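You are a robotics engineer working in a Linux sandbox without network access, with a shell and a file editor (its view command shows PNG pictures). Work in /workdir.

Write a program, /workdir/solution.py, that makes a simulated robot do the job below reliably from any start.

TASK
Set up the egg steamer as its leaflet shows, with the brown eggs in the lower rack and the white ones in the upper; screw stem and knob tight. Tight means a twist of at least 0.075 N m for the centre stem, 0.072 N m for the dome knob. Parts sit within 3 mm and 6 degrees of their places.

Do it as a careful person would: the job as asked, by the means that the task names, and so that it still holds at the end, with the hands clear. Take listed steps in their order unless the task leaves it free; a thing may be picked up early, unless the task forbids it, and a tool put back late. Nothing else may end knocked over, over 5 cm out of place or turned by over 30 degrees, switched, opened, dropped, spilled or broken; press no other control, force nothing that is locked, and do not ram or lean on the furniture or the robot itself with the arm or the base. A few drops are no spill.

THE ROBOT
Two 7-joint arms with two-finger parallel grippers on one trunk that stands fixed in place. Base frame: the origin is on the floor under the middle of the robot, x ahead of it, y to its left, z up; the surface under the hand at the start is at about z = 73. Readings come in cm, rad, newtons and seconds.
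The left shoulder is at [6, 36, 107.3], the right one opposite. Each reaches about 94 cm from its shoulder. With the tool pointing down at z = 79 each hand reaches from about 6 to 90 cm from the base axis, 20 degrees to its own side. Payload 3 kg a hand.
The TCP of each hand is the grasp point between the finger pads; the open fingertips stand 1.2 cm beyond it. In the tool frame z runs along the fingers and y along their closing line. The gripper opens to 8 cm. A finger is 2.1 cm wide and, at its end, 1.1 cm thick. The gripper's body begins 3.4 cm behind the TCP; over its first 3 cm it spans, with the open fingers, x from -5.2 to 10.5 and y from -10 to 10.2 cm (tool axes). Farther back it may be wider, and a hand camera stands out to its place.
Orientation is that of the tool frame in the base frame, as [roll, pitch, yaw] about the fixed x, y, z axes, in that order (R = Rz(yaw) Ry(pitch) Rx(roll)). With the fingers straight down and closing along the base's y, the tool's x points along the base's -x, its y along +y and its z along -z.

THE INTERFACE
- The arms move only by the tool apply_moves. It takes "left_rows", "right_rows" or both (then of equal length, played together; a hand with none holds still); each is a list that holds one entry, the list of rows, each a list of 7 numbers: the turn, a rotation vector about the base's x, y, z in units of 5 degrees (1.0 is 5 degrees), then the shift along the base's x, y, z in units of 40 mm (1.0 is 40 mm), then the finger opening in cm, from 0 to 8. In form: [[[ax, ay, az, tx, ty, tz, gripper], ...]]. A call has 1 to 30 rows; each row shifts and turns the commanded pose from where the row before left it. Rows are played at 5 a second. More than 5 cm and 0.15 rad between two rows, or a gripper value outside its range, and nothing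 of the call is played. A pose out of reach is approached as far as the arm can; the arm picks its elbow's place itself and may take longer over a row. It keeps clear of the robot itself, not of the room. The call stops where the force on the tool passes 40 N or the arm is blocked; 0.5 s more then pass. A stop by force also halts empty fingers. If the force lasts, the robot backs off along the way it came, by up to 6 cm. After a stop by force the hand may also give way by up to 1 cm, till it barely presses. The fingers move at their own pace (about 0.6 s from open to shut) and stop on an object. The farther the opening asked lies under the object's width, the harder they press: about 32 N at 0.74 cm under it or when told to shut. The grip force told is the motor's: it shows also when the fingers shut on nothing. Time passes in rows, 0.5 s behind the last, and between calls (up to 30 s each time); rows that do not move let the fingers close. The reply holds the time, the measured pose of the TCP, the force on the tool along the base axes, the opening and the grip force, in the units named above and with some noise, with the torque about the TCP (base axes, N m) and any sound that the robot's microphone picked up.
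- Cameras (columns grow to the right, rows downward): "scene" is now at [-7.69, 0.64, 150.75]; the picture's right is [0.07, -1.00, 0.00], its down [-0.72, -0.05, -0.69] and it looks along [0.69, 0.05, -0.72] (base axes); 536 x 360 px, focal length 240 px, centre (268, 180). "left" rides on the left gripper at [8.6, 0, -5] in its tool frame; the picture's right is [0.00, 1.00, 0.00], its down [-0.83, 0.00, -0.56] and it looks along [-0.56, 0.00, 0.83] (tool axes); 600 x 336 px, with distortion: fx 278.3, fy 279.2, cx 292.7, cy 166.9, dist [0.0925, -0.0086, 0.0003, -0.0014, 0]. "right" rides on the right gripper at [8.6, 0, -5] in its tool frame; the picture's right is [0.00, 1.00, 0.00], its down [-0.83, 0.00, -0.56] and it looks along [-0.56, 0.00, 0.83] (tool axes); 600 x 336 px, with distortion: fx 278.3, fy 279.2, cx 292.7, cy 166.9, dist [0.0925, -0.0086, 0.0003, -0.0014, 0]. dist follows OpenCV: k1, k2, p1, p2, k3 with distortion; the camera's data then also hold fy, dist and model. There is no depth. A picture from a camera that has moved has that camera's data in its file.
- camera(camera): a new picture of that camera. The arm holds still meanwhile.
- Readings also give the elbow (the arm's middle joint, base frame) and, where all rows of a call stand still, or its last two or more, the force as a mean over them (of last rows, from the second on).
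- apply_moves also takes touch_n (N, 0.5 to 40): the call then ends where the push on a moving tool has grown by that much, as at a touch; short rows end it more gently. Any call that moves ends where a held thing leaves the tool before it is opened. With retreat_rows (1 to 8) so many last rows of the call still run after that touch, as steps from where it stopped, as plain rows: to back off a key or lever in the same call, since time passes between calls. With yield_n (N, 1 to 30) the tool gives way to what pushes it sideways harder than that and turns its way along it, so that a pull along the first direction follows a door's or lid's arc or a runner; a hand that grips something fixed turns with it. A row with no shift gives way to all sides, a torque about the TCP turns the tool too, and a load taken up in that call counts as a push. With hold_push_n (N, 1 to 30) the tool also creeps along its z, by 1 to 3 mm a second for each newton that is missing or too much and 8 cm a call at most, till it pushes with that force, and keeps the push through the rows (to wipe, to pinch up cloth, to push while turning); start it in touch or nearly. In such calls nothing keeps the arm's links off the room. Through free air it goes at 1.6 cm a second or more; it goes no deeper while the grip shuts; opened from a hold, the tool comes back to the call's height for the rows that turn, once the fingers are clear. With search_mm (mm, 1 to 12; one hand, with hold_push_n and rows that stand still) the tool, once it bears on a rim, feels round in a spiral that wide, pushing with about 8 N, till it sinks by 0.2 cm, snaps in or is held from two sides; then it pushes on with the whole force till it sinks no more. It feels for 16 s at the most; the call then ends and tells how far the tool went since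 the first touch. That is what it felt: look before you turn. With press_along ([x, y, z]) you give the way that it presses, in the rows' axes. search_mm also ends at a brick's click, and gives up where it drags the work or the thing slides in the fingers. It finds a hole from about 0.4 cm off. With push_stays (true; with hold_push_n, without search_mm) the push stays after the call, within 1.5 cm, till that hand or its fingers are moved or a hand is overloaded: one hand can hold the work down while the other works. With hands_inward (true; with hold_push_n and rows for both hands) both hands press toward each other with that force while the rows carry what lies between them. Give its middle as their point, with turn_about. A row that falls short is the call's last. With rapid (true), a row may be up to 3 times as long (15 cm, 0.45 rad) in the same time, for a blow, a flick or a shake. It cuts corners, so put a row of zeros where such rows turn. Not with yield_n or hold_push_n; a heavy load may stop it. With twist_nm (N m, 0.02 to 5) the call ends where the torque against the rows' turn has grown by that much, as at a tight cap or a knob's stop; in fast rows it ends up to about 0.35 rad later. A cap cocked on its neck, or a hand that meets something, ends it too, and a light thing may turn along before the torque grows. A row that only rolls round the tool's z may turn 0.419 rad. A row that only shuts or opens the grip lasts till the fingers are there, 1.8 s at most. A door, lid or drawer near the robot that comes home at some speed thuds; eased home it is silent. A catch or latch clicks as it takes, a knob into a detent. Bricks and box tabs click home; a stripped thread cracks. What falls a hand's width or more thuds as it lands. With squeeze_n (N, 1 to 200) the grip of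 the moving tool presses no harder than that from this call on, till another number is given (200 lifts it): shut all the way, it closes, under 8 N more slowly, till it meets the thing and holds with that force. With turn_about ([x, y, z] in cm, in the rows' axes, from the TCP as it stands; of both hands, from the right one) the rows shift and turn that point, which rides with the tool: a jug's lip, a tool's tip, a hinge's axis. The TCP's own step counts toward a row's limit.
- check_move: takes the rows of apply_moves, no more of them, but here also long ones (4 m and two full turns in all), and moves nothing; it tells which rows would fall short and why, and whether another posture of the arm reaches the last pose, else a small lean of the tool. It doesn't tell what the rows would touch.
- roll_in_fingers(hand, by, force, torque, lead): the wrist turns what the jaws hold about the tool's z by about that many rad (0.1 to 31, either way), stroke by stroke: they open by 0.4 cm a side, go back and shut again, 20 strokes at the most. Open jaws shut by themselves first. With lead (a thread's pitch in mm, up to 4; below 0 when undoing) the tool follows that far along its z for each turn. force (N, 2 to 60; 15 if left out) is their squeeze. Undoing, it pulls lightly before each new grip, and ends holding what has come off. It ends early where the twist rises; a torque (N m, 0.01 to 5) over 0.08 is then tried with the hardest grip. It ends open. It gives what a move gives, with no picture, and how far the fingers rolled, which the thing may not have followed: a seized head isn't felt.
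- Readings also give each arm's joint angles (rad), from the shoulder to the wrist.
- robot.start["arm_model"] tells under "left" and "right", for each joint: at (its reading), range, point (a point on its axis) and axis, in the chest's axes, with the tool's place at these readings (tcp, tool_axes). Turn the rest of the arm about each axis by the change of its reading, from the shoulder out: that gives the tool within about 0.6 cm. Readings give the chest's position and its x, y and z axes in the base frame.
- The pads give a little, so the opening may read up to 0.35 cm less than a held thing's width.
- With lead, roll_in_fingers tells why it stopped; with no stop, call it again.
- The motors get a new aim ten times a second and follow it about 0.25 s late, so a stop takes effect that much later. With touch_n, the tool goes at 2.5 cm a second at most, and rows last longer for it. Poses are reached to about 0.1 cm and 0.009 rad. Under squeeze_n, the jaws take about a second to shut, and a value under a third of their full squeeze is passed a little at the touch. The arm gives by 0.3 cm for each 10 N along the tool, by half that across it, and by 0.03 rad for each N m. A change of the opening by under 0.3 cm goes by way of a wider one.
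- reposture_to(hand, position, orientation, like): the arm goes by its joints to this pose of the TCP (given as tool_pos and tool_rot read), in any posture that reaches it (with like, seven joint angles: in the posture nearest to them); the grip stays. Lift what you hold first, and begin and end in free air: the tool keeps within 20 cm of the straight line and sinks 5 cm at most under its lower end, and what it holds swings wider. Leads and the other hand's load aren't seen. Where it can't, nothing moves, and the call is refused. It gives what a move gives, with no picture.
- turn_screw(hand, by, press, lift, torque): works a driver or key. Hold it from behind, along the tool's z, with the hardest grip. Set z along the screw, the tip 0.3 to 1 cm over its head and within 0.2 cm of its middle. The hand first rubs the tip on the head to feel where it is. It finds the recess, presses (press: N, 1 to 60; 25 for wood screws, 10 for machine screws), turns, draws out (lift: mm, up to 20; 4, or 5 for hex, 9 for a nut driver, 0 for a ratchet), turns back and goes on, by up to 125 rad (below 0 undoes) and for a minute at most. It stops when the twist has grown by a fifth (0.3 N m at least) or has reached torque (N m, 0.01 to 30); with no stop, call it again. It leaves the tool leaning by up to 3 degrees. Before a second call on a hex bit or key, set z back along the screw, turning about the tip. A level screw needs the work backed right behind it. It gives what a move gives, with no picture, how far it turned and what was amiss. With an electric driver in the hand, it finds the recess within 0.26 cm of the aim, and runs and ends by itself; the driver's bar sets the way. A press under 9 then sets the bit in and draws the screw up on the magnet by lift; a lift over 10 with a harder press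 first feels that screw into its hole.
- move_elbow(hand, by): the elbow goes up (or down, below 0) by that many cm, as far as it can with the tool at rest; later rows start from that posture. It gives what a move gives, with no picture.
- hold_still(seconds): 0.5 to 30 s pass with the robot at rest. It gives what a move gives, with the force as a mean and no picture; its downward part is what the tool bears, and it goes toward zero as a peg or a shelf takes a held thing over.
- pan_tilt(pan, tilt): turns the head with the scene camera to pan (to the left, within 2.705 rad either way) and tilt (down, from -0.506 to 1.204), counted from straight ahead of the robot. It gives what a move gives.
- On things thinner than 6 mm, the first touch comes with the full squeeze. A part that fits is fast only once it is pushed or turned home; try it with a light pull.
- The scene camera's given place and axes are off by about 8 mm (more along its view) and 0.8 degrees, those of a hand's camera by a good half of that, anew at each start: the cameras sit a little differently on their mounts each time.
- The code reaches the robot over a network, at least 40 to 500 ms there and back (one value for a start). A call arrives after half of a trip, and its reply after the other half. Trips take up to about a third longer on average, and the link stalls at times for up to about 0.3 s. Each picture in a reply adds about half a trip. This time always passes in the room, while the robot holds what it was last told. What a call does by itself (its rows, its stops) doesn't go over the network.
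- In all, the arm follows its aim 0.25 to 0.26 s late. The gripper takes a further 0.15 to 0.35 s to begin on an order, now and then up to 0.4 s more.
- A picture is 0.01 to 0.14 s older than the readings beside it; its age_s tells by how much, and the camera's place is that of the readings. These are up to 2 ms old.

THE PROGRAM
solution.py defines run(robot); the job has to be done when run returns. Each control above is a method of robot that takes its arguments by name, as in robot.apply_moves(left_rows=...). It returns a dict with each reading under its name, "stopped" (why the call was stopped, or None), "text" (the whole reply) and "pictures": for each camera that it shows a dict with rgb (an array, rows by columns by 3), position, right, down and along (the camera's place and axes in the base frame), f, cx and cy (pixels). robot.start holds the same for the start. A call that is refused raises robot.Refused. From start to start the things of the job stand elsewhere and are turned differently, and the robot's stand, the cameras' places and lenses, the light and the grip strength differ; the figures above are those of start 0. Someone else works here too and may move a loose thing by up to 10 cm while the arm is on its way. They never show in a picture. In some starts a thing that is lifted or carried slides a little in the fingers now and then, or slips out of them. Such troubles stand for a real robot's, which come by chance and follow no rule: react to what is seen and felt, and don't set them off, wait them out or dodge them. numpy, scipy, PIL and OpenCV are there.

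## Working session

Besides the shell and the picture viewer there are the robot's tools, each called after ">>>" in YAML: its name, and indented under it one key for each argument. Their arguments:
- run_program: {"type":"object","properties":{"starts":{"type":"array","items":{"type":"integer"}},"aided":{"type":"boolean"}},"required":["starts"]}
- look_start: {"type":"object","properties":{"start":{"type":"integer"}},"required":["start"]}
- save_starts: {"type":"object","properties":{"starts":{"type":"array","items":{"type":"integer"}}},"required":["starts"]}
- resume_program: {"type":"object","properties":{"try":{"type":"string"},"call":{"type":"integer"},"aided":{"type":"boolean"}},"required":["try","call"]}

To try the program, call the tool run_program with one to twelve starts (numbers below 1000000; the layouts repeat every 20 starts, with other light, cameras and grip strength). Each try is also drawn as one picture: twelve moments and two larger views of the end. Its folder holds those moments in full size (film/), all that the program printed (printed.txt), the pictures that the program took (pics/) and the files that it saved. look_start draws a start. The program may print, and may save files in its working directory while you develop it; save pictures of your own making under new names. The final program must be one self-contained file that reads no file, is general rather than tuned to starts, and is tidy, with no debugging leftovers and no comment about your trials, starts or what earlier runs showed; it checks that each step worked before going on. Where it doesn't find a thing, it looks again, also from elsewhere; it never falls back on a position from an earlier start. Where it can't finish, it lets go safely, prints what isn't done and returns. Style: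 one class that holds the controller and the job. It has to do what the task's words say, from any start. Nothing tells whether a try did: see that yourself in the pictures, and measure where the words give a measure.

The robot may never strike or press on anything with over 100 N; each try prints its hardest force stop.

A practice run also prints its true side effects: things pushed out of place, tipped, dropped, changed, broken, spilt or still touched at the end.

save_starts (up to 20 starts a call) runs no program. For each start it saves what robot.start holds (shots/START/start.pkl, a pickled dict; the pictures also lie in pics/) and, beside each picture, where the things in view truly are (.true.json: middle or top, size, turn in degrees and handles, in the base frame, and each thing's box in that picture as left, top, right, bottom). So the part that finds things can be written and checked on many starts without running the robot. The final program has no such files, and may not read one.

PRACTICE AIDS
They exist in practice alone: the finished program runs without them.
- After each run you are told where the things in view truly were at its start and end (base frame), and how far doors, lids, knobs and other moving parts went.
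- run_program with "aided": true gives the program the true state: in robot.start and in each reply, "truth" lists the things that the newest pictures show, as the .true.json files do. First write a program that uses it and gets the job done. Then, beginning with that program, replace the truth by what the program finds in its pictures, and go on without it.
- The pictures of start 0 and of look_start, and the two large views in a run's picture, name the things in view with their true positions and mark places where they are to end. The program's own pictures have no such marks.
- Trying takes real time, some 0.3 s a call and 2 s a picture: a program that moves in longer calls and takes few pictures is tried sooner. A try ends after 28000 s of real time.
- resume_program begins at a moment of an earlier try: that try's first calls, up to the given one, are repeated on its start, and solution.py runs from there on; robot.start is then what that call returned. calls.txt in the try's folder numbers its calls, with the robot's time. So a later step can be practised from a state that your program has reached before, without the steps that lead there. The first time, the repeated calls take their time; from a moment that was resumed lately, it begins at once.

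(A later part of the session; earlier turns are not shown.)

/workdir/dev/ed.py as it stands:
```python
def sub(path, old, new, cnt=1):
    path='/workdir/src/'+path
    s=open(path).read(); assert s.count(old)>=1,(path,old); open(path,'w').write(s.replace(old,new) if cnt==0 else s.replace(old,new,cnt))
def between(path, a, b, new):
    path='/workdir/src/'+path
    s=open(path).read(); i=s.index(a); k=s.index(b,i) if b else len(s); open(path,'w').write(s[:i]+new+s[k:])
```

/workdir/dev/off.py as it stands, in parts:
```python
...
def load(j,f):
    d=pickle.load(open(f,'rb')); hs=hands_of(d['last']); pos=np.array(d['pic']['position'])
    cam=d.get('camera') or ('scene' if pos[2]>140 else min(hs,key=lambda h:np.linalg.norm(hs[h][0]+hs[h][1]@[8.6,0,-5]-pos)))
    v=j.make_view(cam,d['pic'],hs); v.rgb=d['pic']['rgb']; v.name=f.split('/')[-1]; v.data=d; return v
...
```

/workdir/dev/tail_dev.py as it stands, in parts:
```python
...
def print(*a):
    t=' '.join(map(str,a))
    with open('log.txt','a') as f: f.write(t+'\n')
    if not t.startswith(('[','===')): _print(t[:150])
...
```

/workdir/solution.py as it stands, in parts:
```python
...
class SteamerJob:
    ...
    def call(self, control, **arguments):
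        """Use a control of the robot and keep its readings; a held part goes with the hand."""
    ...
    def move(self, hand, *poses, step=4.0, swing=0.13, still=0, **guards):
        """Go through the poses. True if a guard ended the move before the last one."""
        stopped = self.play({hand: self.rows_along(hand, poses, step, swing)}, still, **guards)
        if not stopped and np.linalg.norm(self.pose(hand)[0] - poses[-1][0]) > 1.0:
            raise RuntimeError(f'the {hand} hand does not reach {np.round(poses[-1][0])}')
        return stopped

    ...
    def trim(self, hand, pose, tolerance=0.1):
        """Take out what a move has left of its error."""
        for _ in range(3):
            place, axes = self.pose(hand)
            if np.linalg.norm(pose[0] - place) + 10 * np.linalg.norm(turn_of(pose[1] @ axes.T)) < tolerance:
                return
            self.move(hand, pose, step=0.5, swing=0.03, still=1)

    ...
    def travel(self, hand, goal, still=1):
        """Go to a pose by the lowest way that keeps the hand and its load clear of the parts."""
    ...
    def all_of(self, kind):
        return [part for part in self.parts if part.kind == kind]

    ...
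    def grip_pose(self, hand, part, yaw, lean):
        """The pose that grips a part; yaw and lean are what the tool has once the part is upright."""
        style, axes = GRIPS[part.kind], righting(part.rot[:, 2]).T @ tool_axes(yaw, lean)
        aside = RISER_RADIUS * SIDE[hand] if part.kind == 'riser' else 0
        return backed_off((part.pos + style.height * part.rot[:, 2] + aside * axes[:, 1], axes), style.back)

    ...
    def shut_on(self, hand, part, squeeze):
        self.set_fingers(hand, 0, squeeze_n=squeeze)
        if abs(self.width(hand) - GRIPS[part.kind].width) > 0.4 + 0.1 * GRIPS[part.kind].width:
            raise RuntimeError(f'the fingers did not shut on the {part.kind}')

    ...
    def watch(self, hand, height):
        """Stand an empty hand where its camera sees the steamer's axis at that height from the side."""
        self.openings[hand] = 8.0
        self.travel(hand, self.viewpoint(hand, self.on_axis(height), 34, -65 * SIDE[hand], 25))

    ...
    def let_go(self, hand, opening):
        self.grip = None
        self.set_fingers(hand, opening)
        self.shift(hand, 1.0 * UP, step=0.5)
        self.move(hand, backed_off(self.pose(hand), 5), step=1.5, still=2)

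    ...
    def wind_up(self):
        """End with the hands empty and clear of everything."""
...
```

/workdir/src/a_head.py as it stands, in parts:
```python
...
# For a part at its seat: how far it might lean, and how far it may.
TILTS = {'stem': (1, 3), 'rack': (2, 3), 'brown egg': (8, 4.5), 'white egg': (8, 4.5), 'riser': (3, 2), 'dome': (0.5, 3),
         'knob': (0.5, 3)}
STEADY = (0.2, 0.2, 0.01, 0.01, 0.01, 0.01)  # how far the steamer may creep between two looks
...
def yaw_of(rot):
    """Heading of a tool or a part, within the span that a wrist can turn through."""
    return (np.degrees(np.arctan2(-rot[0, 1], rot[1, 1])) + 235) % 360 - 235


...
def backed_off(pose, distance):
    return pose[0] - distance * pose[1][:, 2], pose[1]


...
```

```bash
cd /workdir && python - <<'E'
exec(open('dev/ed.py').read())
sub('a_head.py', """TILTS = {'stem': (1, 3), 'rack': (2, 3), 'brown egg': (8, 4.5), 'white egg': (8, 4.5), 'riser': (3, 2), 'dome': (0.5, 3),
         'knob': (0.5, 3)}""", """TILTS = {'stem': (1, 3), 'rack': (2, 3), 'brown egg': (8, 4.5), 'white egg': (8, 4.5), 'riser': (3, 2),
         'dome': (0.5, 3), 'knob': (0.5, 3)}""")
E
cat > dev/p2.py <<'E'


# the job as it is (no truth used), then an independent reading of how tight stem and knob are
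class Probe(SteamerJob):
    def roll(self,hand,degrees,rate=23.5,**g):
        y=yaw_of(self.pose(hand)[1]); r=super().roll(hand,degrees,rate,**g)
        if g.get('twist_nm',0)>0.09: self.log.append('%.3f:%s/%.0f'%(g['twist_nm'],'T' if 'torque grew' in self.readings['text'] else 'other' if r else '-',y-yaw_of(self.pose(hand)[1])))
        return r
def run(robot):
    j=Probe(robot); j.log=[]; j.run(); print('strokes',' '.join(j.log))
    def T():
        r=j.call('camera',camera='right'); return {t['name'][-4:]:t['yaw']+90 for t in r['truth'] if t['name'] in('dome knob','steamer base','centre stem')}
    j.watch('right',17); print('turn at the end',T())
    knob=j.all_of('knob')[0]; hand='left'; j.openings[hand]=5
    pose=j.grip_pose(hand,knob,0,0)
    j.travel(hand,backed_off(pose,6)); j.move(hand,pose,step=0.5,still=1); j.trim(hand,pose)
    zero=np.mean([j.call('hold_still',seconds=0.5)['left_moment'][2] for _ in range(12)])
    j.shut_on(hand,knob,25)
    out=[]
    for k in range(5):
        M=[]
        for i in range(4):
            j.roll(hand,0.75,1.5); M.append(j.readings['left_moment'][2])
        out.append('%.3f@%d'%(abs(np.mean(M)-zero),T()['knob']))
    print('twist@knob turn',out)
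    j.let_go(hand,5); j.wind_up()
E
cat src/[a-y]_*.py dev/p2.py > solution.py; python -c "import ast;ast.parse(open('solution.py').read())"
```

```text
(no output)
```

>>> run_program:
  starts: [69,70,71,72,73]
  aided: true

```text
start 69: the program ran to its end; ended at 1044 s after 572 calls; force stops 0; side effects: none; picture: runs/051_start69/film.png
truly, at the start (base frame, cm): steamer base middle [69.0, 4.5, 77.0], turned -90.0 degrees; egg rack middle [72.4, -28.3, 77.4], turned -90.0 degrees; brown egg middle [53.5, -8.9, 77.4], turned -90.0 degrees; brown egg middle [60.5, -8.9, 77.4], turned -90.0 degrees; brown egg middle [67.5, -8.9, 77.4], turned -90.0 degrees; brown egg middle [74.5, -8.9, 77.4], turned -90.0 degrees; egg rack middle [55.6, -28.3, 77.4], turned -90.0 degrees; white egg middle [53.5, -15.7, 77.4], turned -90.0 degrees; white egg middle [60.5, -15.7, 77.4], turned -90.0 degrees; white egg middle [67.5, -15.7, 77.4], turned -90.0 degrees; white egg middle [74.5, -15.7, 77.4], turned -90.0 degrees; riser ring middle [72.6, 36.0, 77.7], turned -90.0 degrees; steamer dome middle [55.4, 36.0, 78.3], turned -90.0 degrees; centre stem middle [70.0, 19.5, 82.5], turned -90.0 degrees; dome knob middle [59.0, 19.5, 75.2], turned -90.0 degrees; pulp egg holder middle [64.0, -12.3, 75.1], turned -90.0 degrees
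truly, at the end (base frame, cm): steamer base middle [69.0, 4.4, 77.0], turned -90.0 degrees; egg rack middle [68.9, 4.4, 88.8], turned -89.0 degrees; brown egg middle [71.8, 7.5, 80.9], turned -155.0 degrees; brown egg middle [65.9, 7.3, 80.9], turned -103.0 degrees; brown egg middle [72.0, 1.5, 80.9], turned -55.0 degrees; brown egg middle [66.0, 1.3, 80.9], turned -115.0 degrees; egg rack middle [68.9, 4.4, 82.4], turned -88.0 degrees; white egg middle [71.8, 7.4, 87.3], turned -156.0 degrees; white egg middle [65.9, 7.4, 87.3], turned -93.0 degrees; white egg middle [71.9, 1.5, 87.3], turned -17.0 degrees; white egg middle [65.9, 1.4, 87.3], turned -85.0 degrees; riser ring middle [69.0, 4.4, 82.7], turned -62.0 degrees; steamer dome middle [69.0, 4.4, 89.7], turned -90.0 degrees; dome knob middle [69.0, 4.4, 94.9], turned 140.0 degrees; mill top nut middle [75.0, -51.3, 73.8], turned -90.0 degrees; pepper mill head middle [79.5, -45.2, 74.7], turned -90.0 degrees
The steamer is set up.
strokes 0.095:T/8 0.200:-/28 0.095:T/1 0.095:T/17 0.200:T/28 0.095:T/1
turn at the end {'base': 0.0, 'stem': 1.0, 'knob': 245.0}
twist@knob turn ['0.208@242', '0.211@239', '0.211@236', '0.231@233', '0.218@230']

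start 70: the program ran to its end; ended at 1069 s after 499 calls; force stops 0; side effects: steamer egg11 broken; picture: runs/051_start70/film.png
truly, at the start (base frame, cm): steamer base middle [69.0, 4.5, 77.0], turned -90.0 degrees; egg rack middle [72.4, -28.3, 77.4], turned -90.0 degrees; brown egg middle [53.5, -8.9, 77.4], turned -90.0 degrees; brown egg middle [60.5, -8.9, 77.4], turned -90.0 degrees; brown egg middle [67.5, -8.9, 77.4], turned -90.0 degrees; brown egg middle [74.5, -8.9, 77.4], turned -90.0 degrees; egg rack middle [55.6, -28.3, 77.4], turned -90.0 degrees; white egg middle [53.5, -15.7, 77.4], turned -90.0 degrees; white egg middle [60.5, -15.7, 77.4], turned -90.0 degrees; white egg middle [67.5, -15.7, 77.4], turned -90.0 degrees; white egg middle [74.5, -15.7, 77.4], turned -90.0 degrees; riser ring middle [72.6, 36.0, 77.7], turned -90.0 degrees; steamer dome middle [55.4, 36.0, 78.3], turned -90.0 degrees; centre stem middle [70.0, 19.5, 82.5], turned -90.0 degrees; dome knob middle [59.0, 19.5, 75.2], turned -90.0 degrees; pulp egg holder middle [64.0, -12.3, 75.1], turned -90.0 degrees
truly, at the end (base frame, cm): steamer base middle [69.0, 4.5, 77.0], turned -90.0 degrees; egg rack middle [69.0, 4.6, 88.8], turned -92.0 degrees; brown egg middle [72.1, 7.4, 80.9], turned -161.0 degrees; brown egg middle [66.1, 7.6, 80.9], turned -91.0 degrees; brown egg middle [71.8, 1.4, 80.9], turned -54.0 degrees; brown egg middle [65.8, 1.6, 80.9], turned -117.0 degrees; egg rack middle [69.0, 4.5, 82.4], turned -92.0 degrees; white egg middle [72.0, 7.4, 87.3], turned -159.0 degrees; white egg middle [-850.8, 579.0, -5997.3], turned -91.0 degrees; white egg middle [66.0, 7.6, 87.3], turned -111.0 degrees; white egg middle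 [71.9, 1.4, 87.4], turned -13.0 degrees; riser ring middle [68.9, 4.4, 82.7], turned -62.0 degrees; steamer dome middle [55.4, 36.9, 78.3], turned -89.0 degrees; dome knob middle [58.9, 19.7, 75.2], turned -104.0 degrees; mill top nut middle [75.0, -51.3, 73.8], turned -90.0 degrees; pepper mill head middle [79.5, -45.2, 74.7], turned -90.0 degrees
Setback at "put the white eggs in": the white egg has left the fingers
Setback at "put the white eggs in": the white egg has left the fingers
Setback at "put the white eggs in": stopped in row 30 (right hand): the arm was blocked (hand on something outside); the commanded pose is now the measured one
Setback at "put the white eggs in": the egg does not stand in its cup
Setback at "put the white eggs in": a pose is out of reach
Setback at "put the white eggs in": a pose is out of reach
Setback at "put the white eggs in": a pose is out of reach
Setback at "put the white eggs in": a pose is out of reach
Not done: put the white eggs in; put the dome on; screw the knob tight
strokes 0.095:T/13 0.200:-/28 0.095:T/9
turn at the end {'base': 0.0, 'stem': 4.0, 'knob': 0.0}
twist@knob turn ['0.427@-2', '0.465@-5', '0.150@-8', '0.095@-12', '0.090@-14']

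start 71: the program ran to its end; ended at 995 s after 553 calls; force stops 0; side effects: none; picture: runs/051_start71/film.png
truly, at the start (base frame, cm): steamer base middle [69.0, 4.5, 77.0], turned -90.0 degrees; egg rack middle [72.4, -28.3, 77.4], turned -90.0 degrees; brown egg middle [53.5, -8.9, 77.4], turned -90.0 degrees; brown egg middle [60.5, -8.9, 77.4], turned -90.0 degrees; brown egg middle [67.5, -8.9, 77.4], turned -90.0 degrees; brown egg middle [74.5, -8.9, 77.4], turned -90.0 degrees; egg rack middle [55.6, -28.3, 77.4], turned -90.0 degrees; white egg middle [53.5, -15.7, 77.4], turned -90.0 degrees; white egg middle [60.5, -15.7, 77.4], turned -90.0 degrees; white egg middle [67.5, -15.7, 77.4], turned -90.0 degrees; white egg middle [74.5, -15.7, 77.4], turned -90.0 degrees; riser ring middle [72.6, 36.0, 77.7], turned -90.0 degrees; steamer dome middle [55.4, 36.0, 78.3], turned -90.0 degrees; centre stem middle [70.0, 19.5, 82.5], turned -90.0 degrees; dome knob middle [59.0, 19.5, 75.2], turned -90.0 degrees; pulp egg holder middle [64.0, -12.3, 75.1], turned -90.0 degrees
truly, at the end (base frame, cm): steamer base middle [68.9, 4.5, 77.0], turned -91.0 degrees; egg rack middle [68.9, 4.5, 88.8], turned -90.0 degrees; brown egg middle [72.0, 7.5, 80.9], turned -160.0 degrees; brown egg middle [66.0, 7.5, 80.9], turned -93.0 degrees; brown egg middle [71.9, 1.5, 80.9], turned -57.0 degrees; brown egg middle [65.9, 1.5, 80.9], turned -117.0 degrees; egg rack middle [68.9, 4.5, 82.4], turned -91.0 degrees; white egg middle [71.9, 7.5, 87.3], turned -160.0 degrees; white egg middle [66.0, 7.5, 87.3], turned -86.0 degrees; white egg middle [71.9, 1.5, 87.3], turned -21.0 degrees; white egg middle [65.9, 1.5, 87.3], turned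 -90.0 degrees; riser ring middle [68.9, 4.4, 82.7], turned -63.0 degrees; steamer dome middle [69.0, 4.5, 89.7], turned -91.0 degrees; dome knob middle [68.9, 4.5, 94.9], turned 138.0 degrees; mill top nut middle [75.0, -51.3, 73.8], turned -90.0 degrees; pepper mill head middle [79.5, -45.2, 74.7], turned -90.0 degrees
The steamer is set up.
strokes 0.095:T/2 0.200:-/28 0.095:T/15 0.095:T/10 0.200:T/30 0.095:T/1
turn at the end {'base': 0.0, 'stem': 1.0, 'knob': 242.0}
twist@knob turn ['0.161@239', '0.148@236', '0.206@233', '0.201@231', '0.201@228']

start 72: the program ran to its end; ended at 1053 s after 558 calls; force stops 0; side effects: none; picture: runs/051_start72/film.png
truly, at the start (base frame, cm): steamer base middle [69.0, 4.5, 77.0], turned -90.0 degrees; egg rack middle [72.4, -28.3, 77.4], turned -90.0 degrees; brown egg middle [53.5, -8.9, 77.4], turned -90.0 degrees; brown egg middle [60.5, -8.9, 77.4], turned -90.0 degrees; brown egg middle [67.5, -8.9, 77.4], turned -90.0 degrees; brown egg middle [74.5, -8.9, 77.4], turned -90.0 degrees; egg rack middle [55.6, -28.3, 77.4], turned -90.0 degrees; white egg middle [53.5, -15.7, 77.4], turned -90.0 degrees; white egg middle [60.5, -15.7, 77.4], turned -90.0 degrees; white egg middle [67.5, -15.7, 77.4], turned -90.0 degrees; white egg middle [74.5, -15.7, 77.4], turned -90.0 degrees; riser ring middle [72.6, 36.0, 77.7], turned -90.0 degrees; steamer dome middle [55.4, 36.0, 78.3], turned -90.0 degrees; centre stem middle [70.0, 19.5, 82.5], turned -90.0 degrees; dome knob middle [59.0, 19.5, 75.2], turned -90.0 degrees; pulp egg holder middle [64.0, -12.3, 75.1], turned -90.0 degrees
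truly, at the end (base frame, cm): steamer base middle [69.0, 4.5, 77.0], turned -90.0 degrees; egg rack middle [69.0, 4.6, 88.8], turned -89.0 degrees; brown egg middle [72.1, 7.4, 80.9], turned -160.0 degrees; brown egg middle [66.1, 7.5, 80.9], turned -92.0 degrees; brown egg middle [71.9, 1.4, 80.9], turned -56.0 degrees; brown egg middle [65.9, 1.5, 80.9], turned -118.0 degrees; egg rack middle [69.0, 4.4, 82.4], turned -91.0 degrees; white egg middle [72.0, 7.6, 87.3], turned -158.0 degrees; white egg middle [66.0, 7.5, 87.3], turned -86.0 degrees; white egg middle [72.1, 1.6, 87.3], turned -30.0 degrees; white egg middle [66.1, 1.5, 87.3], turned -92.0 degrees; riser ring middle [69.0, 4.5, 82.7], turned -62.0 degrees; steamer dome middle [69.0, 4.4, 89.7], turned -91.0 degrees; dome knob middle [69.0, 4.5, 94.9], turned 140.0 degrees; mill top nut middle [75.0, -51.3, 73.8], turned -90.0 degrees; pepper mill head middle [79.5, -45.2, 74.7], turned -90.0 degrees
The steamer is set up.
strokes 0.095:T/8 0.200:-/28 0.095:T/1 0.095:T/7 0.200:T/29 0.095:T/0
turn at the end {'base': 0.0, 'stem': 0.0, 'knob': 245.0}
twist@knob turn ['0.168@242', '0.201@239', '0.213@236', '0.218@233', '0.231@230']

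start 73: the program ran to its end; ended at 1003 s after 568 calls; force stops 0; side effects: none; picture: runs/051_start73/film.png
truly, at the start (base frame, cm): steamer base middle [69.0, 4.5, 77.0], turned -90.0 degrees; egg rack middle [72.4, -28.3, 77.4], turned -90.0 degrees; brown egg middle [53.5, -8.9, 77.4], turned -90.0 degrees; brown egg middle [60.5, -8.9, 77.4], turned -90.0 degrees; brown egg middle [67.5, -8.9, 77.4], turned -90.0 degrees; brown egg middle [74.5, -8.9, 77.4], turned -90.0 degrees; egg rack middle [55.6, -28.3, 77.4], turned -90.0 degrees; white egg middle [53.5, -15.7, 77.4], turned -90.0 degrees; white egg middle [60.5, -15.7, 77.4], turned -90.0 degrees; white egg middle [67.5, -15.7, 77.4], turned -90.0 degrees; white egg middle [74.5, -15.7, 77.4], turned -90.0 degrees; riser ring middle [72.6, 36.0, 77.7], turned -90.0 degrees; steamer dome middle [55.4, 36.0, 78.3], turned -90.0 degrees; centre stem middle [70.0, 19.5, 82.5], turned -90.0 degrees; dome knob middle [59.0, 19.5, 75.2], turned -90.0 degrees; stem holder middle [70.0, 19.5, 75.6], turned -90.0 degrees
truly, at the end (base frame, cm): steamer base middle [69.0, 4.5, 77.0], turned -90.0 degrees; egg rack middle [69.0, 4.6, 88.8], turned -91.0 degrees; brown egg middle [72.0, 7.4, 80.9], turned -156.0 degrees; brown egg middle [66.0, 7.5, 80.9], turned -93.0 degrees; brown egg middle [71.9, 1.5, 80.9], turned -56.0 degrees; brown egg middle [65.9, 1.5, 80.9], turned -117.0 degrees; egg rack middle [68.9, 4.5, 82.4], turned -91.0 degrees; white egg middle [72.0, 7.5, 87.3], turned -154.0 degrees; white egg middle [66.0, 7.6, 87.3], turned -86.0 degrees; white egg middle [72.0, 1.6, 87.3], turned -15.0 degrees; white egg middle [66.0, 1.6, 87.3], turned -87.0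 degrees; riser ring middle [69.0, 4.5, 82.7], turned -63.0 degrees; steamer dome middle [69.0, 4.6, 89.7], turned -90.0 degrees; dome knob middle [69.0, 4.5, 94.9], turned 140.0 degrees; mill top nut middle [75.0, -51.3, 73.8], turned -90.0 degrees; pepper mill head middle [79.5, -45.2, 74.7], turned -90.0 degrees
The steamer is set up.
strokes 0.095:T/10 0.200:T/15 0.095:T/0 0.095:T/10 0.200:T/29 0.095:T/0
turn at the end {'base': 0.0, 'stem': 0.0, 'knob': 245.0}
twist@knob turn ['0.201@242', '0.203@239', '0.171@236', '0.211@233', '0.203@230']
```

View /workdir/runs/051_start70/film.png

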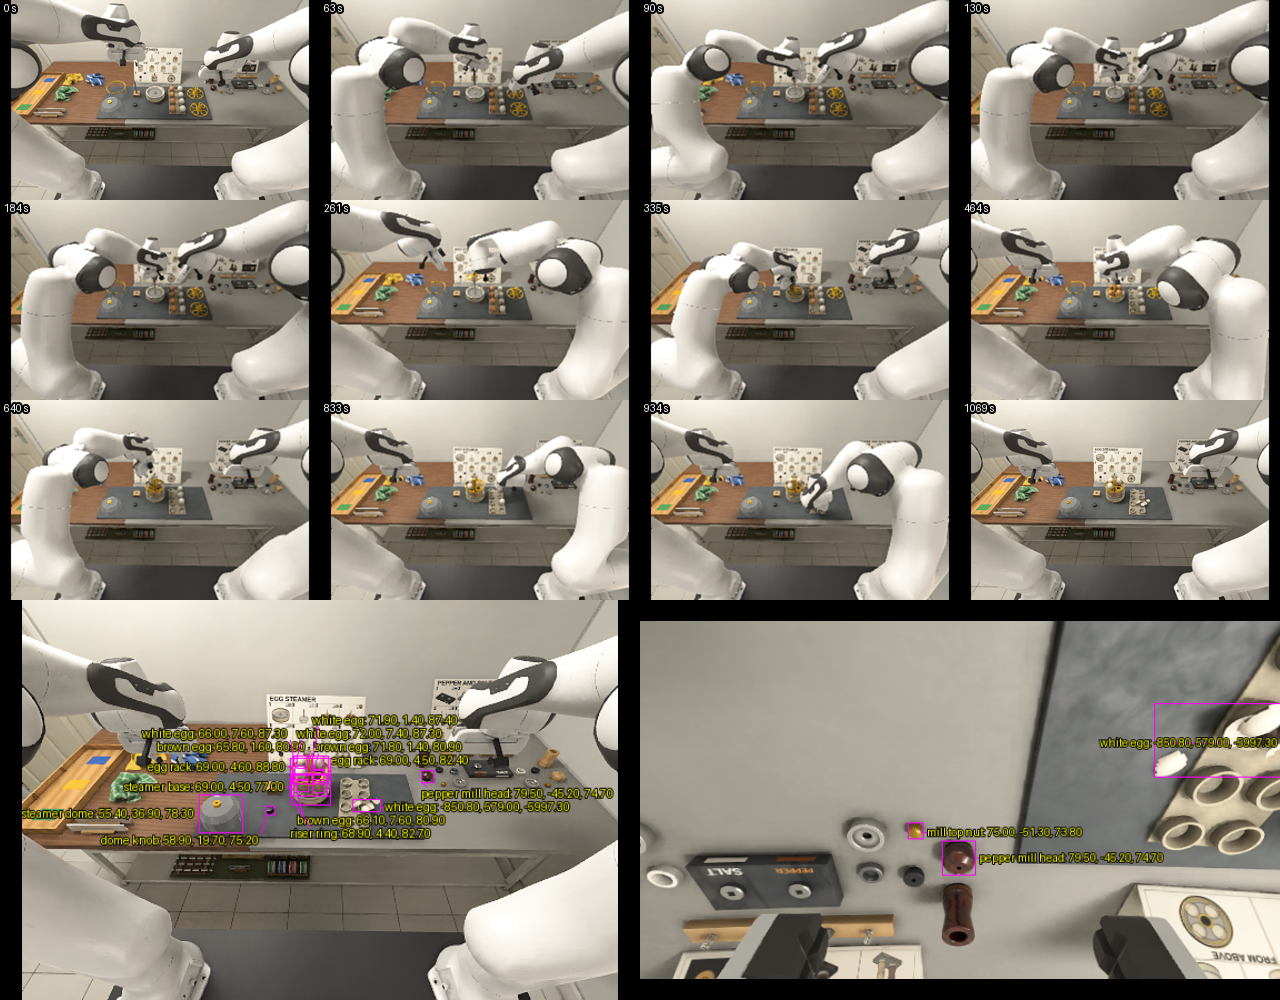

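```bash
cd /workdir && cp final_048.py solution.py; awk '$1>280' runs/051_start70/calls.txt | awk '{printf "%s:%s%s ", $1,$2,($4=="camera"?"c":($4=="apply_moves"?"":$4))}'; echo; ls runs/051_start70/pics | grep png | tail -60 | tr '\n' ' '; ls runs/051_start70/pics | tail -5; cat runs/051_start70/printed.txt | head -20
```

```text
281:570.6 282:572.4 283:576.2 284:579.7 285:582.5 286:585.3 287:586.3 288:587.8 289:589.0 290:591.0 291:591.3c 292:591.8c 293:599.9 294:603.8 295:604.1c 296:607.7 297:608.9 298:610.2 299:611.4 300:613.2 301:615.0 302:620.7 303:624.0 304:624.3c 305:626.5 306:627.7 307:628.9 308:631.8 309:634.6 310:635.7 311:637.1 312:638.3 313:640.3 314:647.4 315:647.7c 316:651.3 317:652.5 318:653.8 319:655.5 320:657.4 321:659.9 322:661.3 323:662.5 324:664.5 325:668.4 326:672.3 327:672.6c 328:675.8 329:676.1c 330:679.1 331:679.5c 332:687.2 333:689.7reposture_to 334:695.5 335:695.8c 336:699.4 337:700.8 338:702.0 339:703.2 340:704.8 341:708.3 342:710.5 343:711.8 344:713.8 345:718.6 346:721.9 347:722.1c 348:725.4 349:725.7c 350:728.8 351:729.1c 352:735.7 353:741.2 354:741.5c 355:745.3 356:746.5 357:747.7 358:748.9 359:750.7 360:752.5 361:757.7 362:761.0 363:761.2c 364:763.5 365:764.7 366:765.9 367:768.8 368:771.6 369:772.6 370:774.2 371:775.4 372:777.4 373:791.1 374:795.8 375:796.1c 376:799.7 377:800.9 378:802.5 379:804.5 380:806.1 381:809.8 382:811.6 383:812.9 384:814.9 385:820.3 386:820.6c 387:823.8 388:824.1c 389:827.2 390:827.5c 391:832.7 392:833.0c 393:836.6 394:837.8 395:839.0 396:840.2 397:841.8 398:843.6 399:847.7 400:851.1 401:851.4c 402:853.7 403:854.9 404:856.1 405:859.4 406:862.2 407:863.2 408:864.6 409:865.8 410:867.9 411:886.3 412:892.1 413:892.4c 414:895.6 415:895.9c 416:898.9 417:899.2c 418:916.6 419:916.9c 420:920.5 421:921.7 422:922.9 423:924.1 424:925.7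 425:927.5 426:929.8 427:933.7 428:935.1 429:936.3 430:938.3 431:942.4 432:942.6c 433:945.9 434:946.2c 435:949.1 436:949.5c 437:954.2 438:954.5c 439:957.7 440:958.0c 441:961.0 442:961.3c 443:986.7 444:988.2 445:989.2 446:990.3 447:995.2 448:1000.4reposture_to 449:1003.2 450:1003.5c 451:1007.1 452:1010.5 453:1011.8 454:1013.0 455:1014.2 456:1015.5hold_still 457:1016.8hold_still 458:1018.1hold_still 459:1019.4hold_still 460:1020.7hold_still 461:1022.0hold_still 462:1023.3hold_still 463:1024.6hold_still 464:1025.9hold_still 465:1027.2hold_still 466:1028.5hold_still 467:1029.8hold_still 468:1031.7 469:1032.7 470:1033.7 471:1034.8 472:1035.8 473:1036.1c 474:1037.3 475:1038.3 476:1039.3 477:1040.3 478:1040.6c 479:1041.9 480:1042.9 481:1044.1 482:1045.1 483:1045.4c 484:1046.6 485:1047.6 486:1048.6 487:1049.6 488:1049.9c 489:1051.1 490:1052.1 491:1053.1 492:1054.1 493:1054.5c 494:1056.4 495:1057.7 496:1059.7 497:1062.2 498:1064.8 499:1069.0reposture_to 
189_left.png 201_left.png 211_left.png 224_right.png 234_right.png 245_right.png 254_right.png 265_right.png 268_right.png 270_right.png 273_left.png 281_left.png 282_right.png 284_left.png 285_right.png 290_left.png 291_right.png 300_left.png 301_right.png 305_right.png 313_right.png 314_left.png 317_right.png 318_left.png 333_right.png 334_left.png 337_left.png 347_left.png 359_left.png 371_right.png 374_right.png 376_right.png 380_left.png 393_right.png 395_right.png 397_right.png 400_left.png 410_left.png 423_right.png 434_right.png 436_right.png 438_right.png 440_right.png 450_right.png 463_right.png 465_right.png 467_right.png 469_right.png 483_right.png 485_right.png 487_right.png 489_right.png 491_right.png 493_right.png 502_right.png 525_right.png 531_right.png 536_right.png 541_right.png 546_right.png 536_right.png
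541_right.json
541_right.png
546_right.json
546_right.png
Setback at "put the white eggs in": the white egg has left the fingers
Setback at "put the white eggs in": the white egg has left the fingers
Setback at "put the white eggs in": stopped in row 30 (right hand): the arm was blocked (hand on something outside); the commanded pose is now the measured one
Setback at "put the white eggs in": the egg does not stand in its cup
Setback at "put the white eggs in": a pose is out of reach
Setback at "put the white eggs in": a pose is out of reach
Setback at "put the white eggs in": a pose is out of reach
Setback at "put the white eggs in": a pose is out of reach
Not done: put the white eggs in; put the dome on; screw the knob tight
strokes 0.095:T/13 0.200:-/28 0.095:T/9
turn at the end {'base': 0.0, 'stem': 4.0, 'knob': 0.0}
twist@knob turn ['0.427@-2', '0.465@-5', '0.150@-8', '0.095@-12', '0.090@-14']
```

```bash
cd /workdir && cat > dev/mo.py <<'E'
import sys,json,glob
from PIL import Image,ImageDraw
import numpy as np
run=sys.argv[1]; ns=sys.argv[2:]
W,H=480,269; cols=3
im=Image.new('RGB',(W*cols,H*((len(ns)+cols-1)//cols)))
for k,n in enumerate(ns):
    f=glob.glob(f'runs/{run}/pics/{int(n):03d}_*.png')[0]
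    t=Image.open(f).convert('RGB').resize((W,H),Image.LANCZOS); ImageDraw.Draw(t).text((4,4),f.split('/')[-1],fill='red')
    im.paste(t,(W*(k%cols),H*(k//cols)))
    d=json.load(open(f[:-4]+'.json')); print(n,np.round(d['position'],1),np.round(d['along'],2))
im.save('dev/v.png')
E
python dev/mo.py 051_start70 359 371 376 380 393 397 400 410 423 434 436 438 440 450 463 465 467 469
```

```text
359 [52.2 -7.4 85.8] [ 0.58 -0.57 -0.59]
371 [ 56.2 -31.8  96.5] [ 0.16  0.61 -0.78]
376 [50.1 -3.1 96.5] [ 0.41 -0.48 -0.78]
380 [ 63.6 -10.6  85.4] [ 0.73 -0.34 -0.59]
393 [ 70.2 -31.7  96.3] [ 0.16  0.61 -0.78]
397 [64.  -3.1 96.3] [ 0.41 -0.48 -0.78]
400 [ 56.8 -10.6  86. ] [ 0.73 -0.34 -0.59]
410 [59.  14.7 91.5] [ 0.56 -0.59 -0.58]
423 [ 74.3 -10.8  91. ] [ 0.02 -0.34 -0.94]
434 [ 70.3 -31.6  96.3] [ 0.16  0.61 -0.78]
436 [ 58.3 -18.6  96.3] [ 0.62  0.11 -0.77]
438 [64.  -3.2 96.5] [ 0.4  -0.48 -0.78]
440 [ 65.3 -23.5  85.6] [ 0.63  0.52 -0.58]
450 [76.1 -7.6 91.7] [-0.34  0.73 -0.59]
463 [ 55.3 -32.5 102.5] [ 0.17  0.61 -0.78]
465 [ 43.4 -19.5 102.6] [ 0.62  0.1  -0.77]
467 [ 49.   -4.  102.5] [ 0.41 -0.48 -0.78]
469 [41.2 -2.8 80.6] [ 0.83 -0.43 -0.36]
```

View /workdir/dev/v.png

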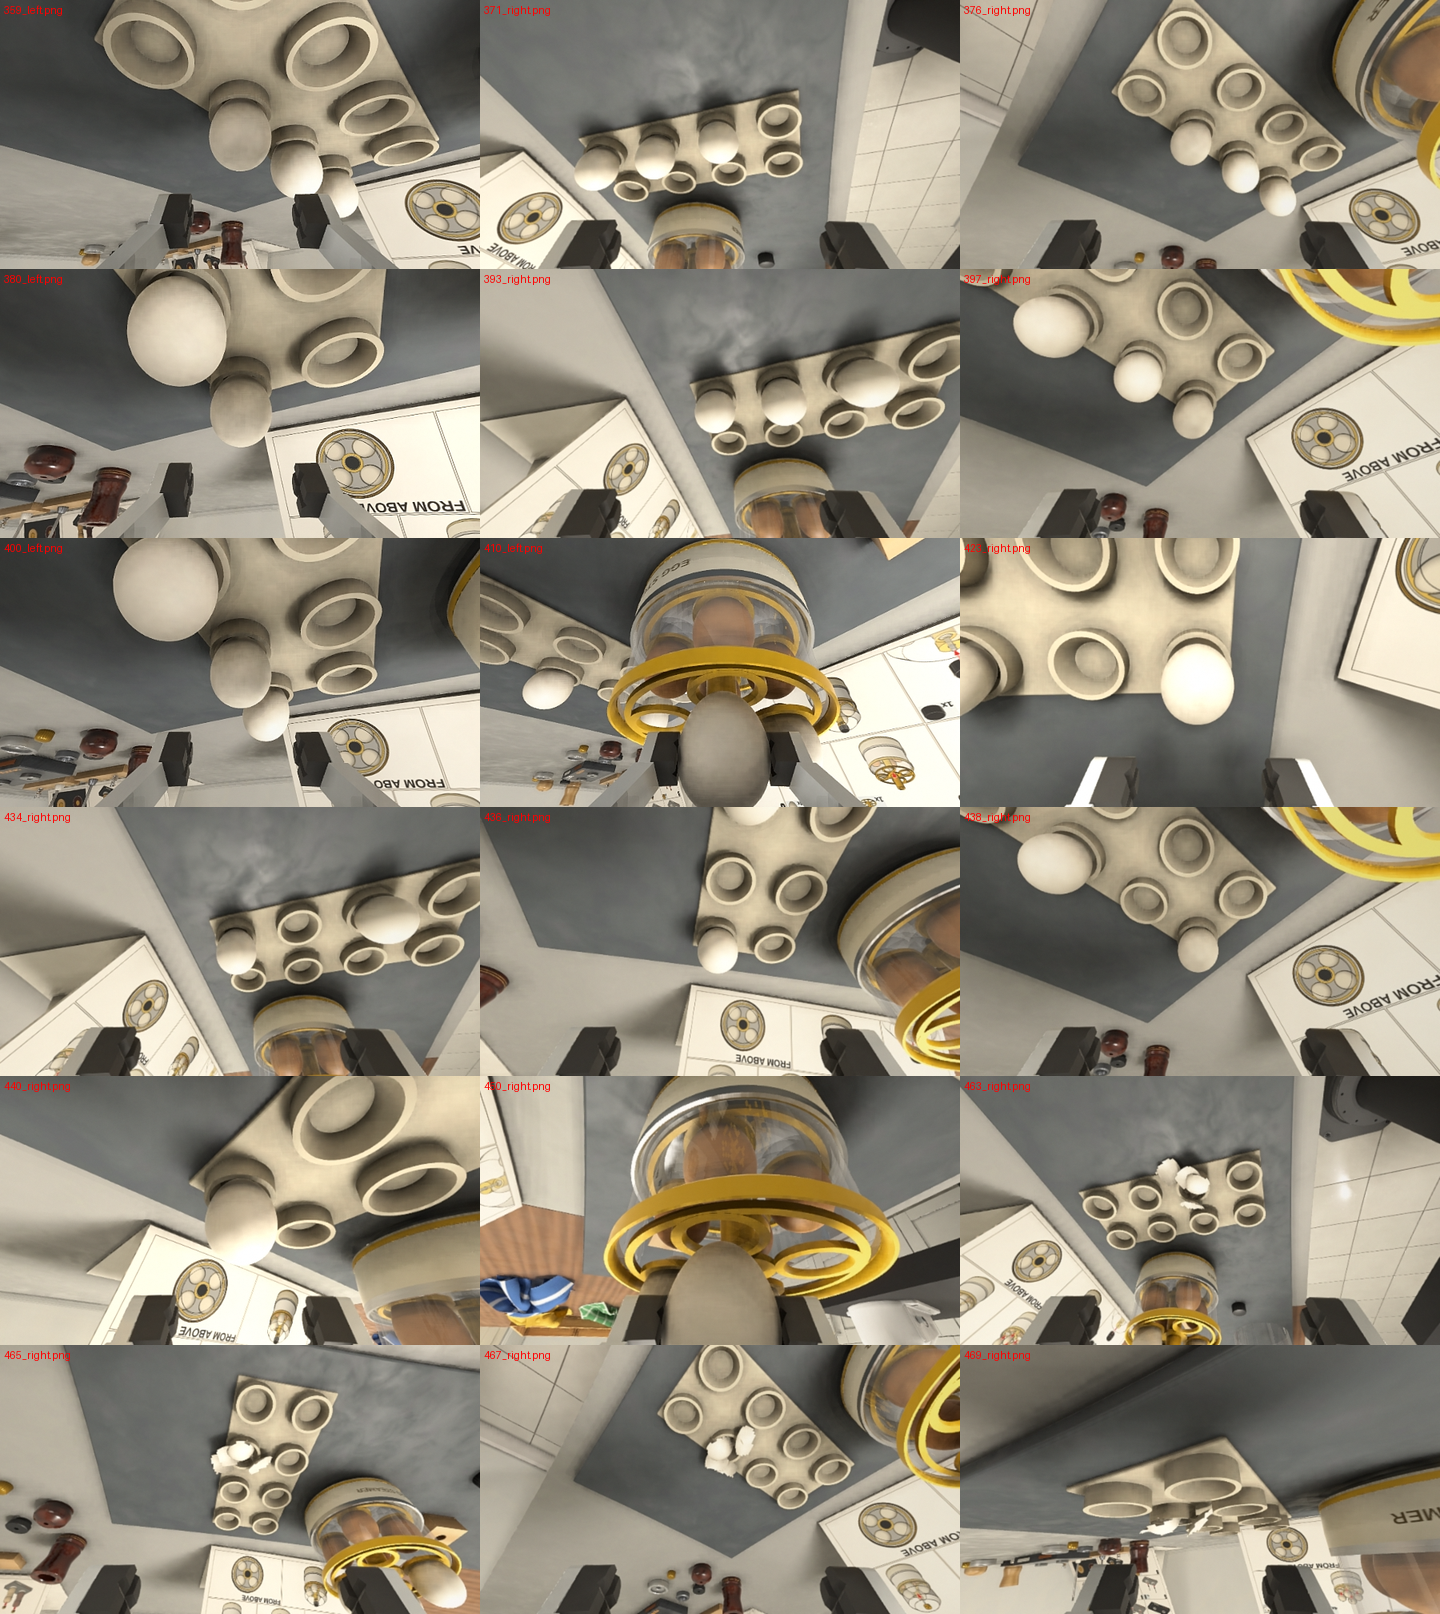

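```bash
cd /workdir && cat runs/051_start70/pics/434_right.json; echo; ls runs/051_start70 runs/051_start70/film; ls runs/051_start70/pics | grep png | head -24 | tr '\n' ' '; cat dev/off.py; cat dev/f8.py
```

```text
{"position": [70.28, -31.62, 96.34], "right": [-0.967, 0.2548, 0.0014], "down": [0.1985, 0.7498, 0.6312], "along": [0.1597, 0.6106, -0.7757], "f": 278.3, "cx": 292.7, "cy": 166.9, "fy": 279.2, "dist": [0.0925, -0.0086, 0.0003, -0.0014, 0], "model": "radial", "age_s": 0.041}
runs/051_start70:
calls.txt
film
film.png
pics
printed.txt
solution.py

runs/051_start70/film:
00_0s.png
01_63s.png
02_90s.png
03_130s.png
04_184s.png
05_261s.png
06_335s.png
07_464s.png
08_640s.png
09_833s.png
10_934s.png
11_1069s.png
000_left.png 000_right.png 000_scene.png 002_left.png 003_right.png 005_left.png 007_right.png 009_left.png 010_right.png 013_left.png 014_right.png 016_left.png 017_right.png 020_left.png 021_right.png 024_left.png 035_left.png 036_right.png 039_left.png 040_right.png 056_left.png 057_right.png 137_left.png 138_right.png """offline helpers"""
import pickle,glob,json,sys,time,numpy as np,cv2
src=''.join(open(f).read() for f in sorted(glob.glob('/workdir/src/[a-y]_*.py')))
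exec(compile(src,'src','exec'))
np.set_printoptions(precision=3,suppress=True,linewidth=200)
def job():
    j=SteamerJob.__new__(SteamerJob); j.mounts={c:np.zeros(6) for c in('left','right','scene')}; return j
def hands_of(l):
    return {h:(np.array(l[h+'_tool_pos'],float),Rotation.from_euler('xyz',l[h+'_tool_rot']).as_matrix(),l[h+'_width']) for h in('left','right')}
def load(j,f):
    d=pickle.load(open(f,'rb')); hs=hands_of(d['last']); pos=np.array(d['pic']['position'])
    cam=d.get('camera') or ('scene' if pos[2]>140 else min(hs,key=lambda h:np.linalg.norm(hs[h][0]+hs[h][1]@[8.6,0,-5]-pos)))
    v=j.make_view(cam,d['pic'],hs); v.rgb=d['pic']['rgb']; v.name=f.split('/')[-1]; v.data=d; return v
KIND={'steamer base':'base','egg rack':'rack','brown egg':'brown','white egg':'white','riser ring':'riser','steamer dome':'dome','centre stem':'stem','dome knob':'knob'}
def layout():
    P=[new_part('base',[69,4.5,74.2]),new_part('stem',[70,19.5,74.5]),new_part('knob',[59,19.5,74.2]),new_part('riser',[72.6,36,74.2]),new_part('dome',[55.4,36,74.2]),new_part('rack',[55.6,-28.3,74.2]),new_part('rack',[72.4,-28.3,74.2])]
    O=[new_part('holder',[70,19.5,74.2])]
    for k,y in(('brown',-8.9),('white',-15.7)):
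        for x in(53.5,60.5,67.5,74.5): P.append(new_part(k,[x,y,74.6])); O.append(new_part('cup',[x,y,74.2]))
    return P,O
def draw(j,v,parts,others=(),sc=2,reach=2):
    im=cv2.resize(np.ascontiguousarray(v.rgb[:,:,::-1]),None,fx=sc,fy=sc,interpolation=cv2.INTER_CUBIC)
    for p in parts:
        if p.kind in('cup','holder'): continue
        P,px,n,t=j.visible_outline(v,p,list(parts)+list(others))
        if not len(P): continue
        g,s=j.find_edges(v,px,n,t,reach)
        for q,gg,ss in zip(px,g,s):
            col=(255,0,255) if ss==0 else (0,255,0) if abs(gg)<.9 else (0,0,255)
            cv2.circle(im,tuple(np.rint(((q+.5)*sc-.5)*16).astype(int)),14,col,-1,cv2.LINE_AA,4)
    if v.camera!='scene': im=np.ascontiguousarray(im[::-1,::-1])
    cv2.putText(im,v.name,(4,14),0,.5,(0,0,255),1)
    return im
def mont(ims,cols=2,out='/workdir/dev/v.png'):
    H=max(i.shape[0] for i in ims);W=max(i.shape[1] for i in ims)
    ims=[np.pad(i,((0,H-i.shape[0]),(0,W-i.shape[1]),(0,0))) for i in ims]
    while len(ims)%cols: ims.append(ims[0]*0)
    cv2.imwrite(out,np.vstack([np.hstack(ims[i:i+cols]) for i in range(0,len(ims),cols)]))
def tilt(p): return np.degrees(np.arccos(np.clip(p.rot[2,2],-1,1)))
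def yaw(p): return np.degrees(np.arctan2(p.rot[1,0],p.rot[0,0]))
def truth_parts(T):
    out=[]
    for t in T:
        k=KIND.get(t['name'])
        if k:
            p=new_part(k,t['centre'][:2]+[t['foot_top_z'][0]],t['yaw']+90); p.t=t; out.append(p)
    return out
def views_of(j,d): return [load(j,f) for f in sorted(glob.glob(f'/workdir/runs/{d}/v*.pkl'))]
def job():
    j=SteamerJob.__new__(SteamerJob); j.mounts={c:np.zeros(6) for c in('left','right','scene')}; j.parts=[]; j.floor=74.0; j.grip=None; j.base=None; return j
# tilt eggs in their cups, then recover and stand them up
rng=np.random.default_rng()
def run(robot):
    j=begin(robot); j.survey(); j.mark('survey')
    rack=new_part('rack',j.base.pos+LEDGE*UP)
    for n,(kind,idx,ang,mat) in enumerate((('brown',1,22,0),('white',2,35,0),('brown',2,50,0),('white',0,90,1),('brown',0,35,0))):
        p=sorted(j.all_of(kind),key=lambda p:p.pos[0])[idx]
        hand=rng.choice(['left','right']).item() if kind=='brown' else 'right'
        try:
            j.park(OTHER[hand])
            yaw=-45*SIDE[hand]
            j.pick(hand,p,j.grip_pose(hand,p,yaw,45 if ang>60 else 20))
            mid=middle_of(p); place,axes=j.pose(hand)
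            axis=heading(yaw+90+(rng.uniform(-60,60) if ang<40 else 0))
            R=turn(np.radians(ang)*axis)
            off=np.array([-6.5,0,0]) if mat else np.zeros(3)
            j.shift(hand,2*UP+off)
            j.move(hand,(mid+off+R@(place-mid)+UP,R@axes))
            j.shift(hand,-5.5*UP,step=0.2,touch_n=3)
            j.let_go(hand,5.2)
            p.seat=(rack,np.zeros(3)); j.doubted=p
            j.recover()
            j.call('camera',camera=hand)
            q=max(j.all_of(kind),key=lambda q:tilt_of(q.rot))
            print('CASE',kind,hand,ang,'seen tilt %.0f'%tilt_of(q.rot),r2(q.pos,1),j.true(q),'v',j.n)
            if tilt_of(q.rot)>TOPPLED:
                j.stand_up(hand,q); j.doubted=None
                print('STOOD',kind,'tilt %.0f'%tilt_of(q.rot),j.true(q),'v',j.n)
        except RuntimeError as e:
            print('ERR',p.kind,e,'v',j.n); j.mark('err%d'%n)
            try: j.recover()
            except RuntimeError as e: print('ERR2',e)
    j.wind_up()
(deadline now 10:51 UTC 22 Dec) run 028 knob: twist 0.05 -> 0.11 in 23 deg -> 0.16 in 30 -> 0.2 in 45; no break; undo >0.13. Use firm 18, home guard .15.
slides (start5) = straight drops 0.4-0.65 cm, caught by measure_load. Brown edge tone R-1.5G+.5B much better; egg tilt: fit position first then tilt (rms 1.2 deg).
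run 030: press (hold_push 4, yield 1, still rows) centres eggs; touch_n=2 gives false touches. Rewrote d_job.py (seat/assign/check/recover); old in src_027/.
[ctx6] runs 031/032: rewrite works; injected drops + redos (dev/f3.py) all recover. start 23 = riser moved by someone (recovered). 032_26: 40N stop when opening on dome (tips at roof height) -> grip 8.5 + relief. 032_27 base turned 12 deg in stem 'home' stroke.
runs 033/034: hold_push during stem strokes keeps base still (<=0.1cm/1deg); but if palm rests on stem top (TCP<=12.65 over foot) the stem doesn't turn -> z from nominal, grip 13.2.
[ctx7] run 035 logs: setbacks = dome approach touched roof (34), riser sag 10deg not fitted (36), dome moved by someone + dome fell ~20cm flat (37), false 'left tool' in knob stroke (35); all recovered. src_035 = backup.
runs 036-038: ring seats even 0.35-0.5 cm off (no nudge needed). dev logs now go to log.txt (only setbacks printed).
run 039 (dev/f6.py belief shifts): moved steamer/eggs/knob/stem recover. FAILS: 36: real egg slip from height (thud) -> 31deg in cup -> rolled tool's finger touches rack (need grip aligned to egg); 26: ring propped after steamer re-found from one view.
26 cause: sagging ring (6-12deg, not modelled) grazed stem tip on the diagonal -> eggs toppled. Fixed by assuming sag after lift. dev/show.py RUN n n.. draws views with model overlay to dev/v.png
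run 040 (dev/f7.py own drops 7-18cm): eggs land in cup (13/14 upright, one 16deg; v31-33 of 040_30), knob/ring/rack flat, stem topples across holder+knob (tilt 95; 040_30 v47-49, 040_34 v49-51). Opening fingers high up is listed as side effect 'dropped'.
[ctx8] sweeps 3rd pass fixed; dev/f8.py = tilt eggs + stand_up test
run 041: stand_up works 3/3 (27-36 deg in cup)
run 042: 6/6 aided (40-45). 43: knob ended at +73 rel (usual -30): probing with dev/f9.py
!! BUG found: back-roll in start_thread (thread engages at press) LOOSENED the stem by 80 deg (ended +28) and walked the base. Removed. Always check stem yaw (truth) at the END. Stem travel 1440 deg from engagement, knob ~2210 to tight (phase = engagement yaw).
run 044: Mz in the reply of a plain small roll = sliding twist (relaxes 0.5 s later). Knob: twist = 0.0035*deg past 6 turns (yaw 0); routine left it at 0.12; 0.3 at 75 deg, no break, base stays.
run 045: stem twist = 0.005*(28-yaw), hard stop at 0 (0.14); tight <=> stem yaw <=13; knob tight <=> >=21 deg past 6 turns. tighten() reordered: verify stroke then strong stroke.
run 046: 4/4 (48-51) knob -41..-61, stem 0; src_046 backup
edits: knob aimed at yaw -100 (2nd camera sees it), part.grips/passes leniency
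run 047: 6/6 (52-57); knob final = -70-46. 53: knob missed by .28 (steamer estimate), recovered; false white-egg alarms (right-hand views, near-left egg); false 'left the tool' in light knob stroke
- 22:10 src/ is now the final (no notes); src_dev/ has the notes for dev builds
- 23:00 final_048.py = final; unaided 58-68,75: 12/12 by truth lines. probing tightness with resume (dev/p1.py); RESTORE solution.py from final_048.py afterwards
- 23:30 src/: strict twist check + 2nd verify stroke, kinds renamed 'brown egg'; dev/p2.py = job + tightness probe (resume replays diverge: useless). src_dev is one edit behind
```

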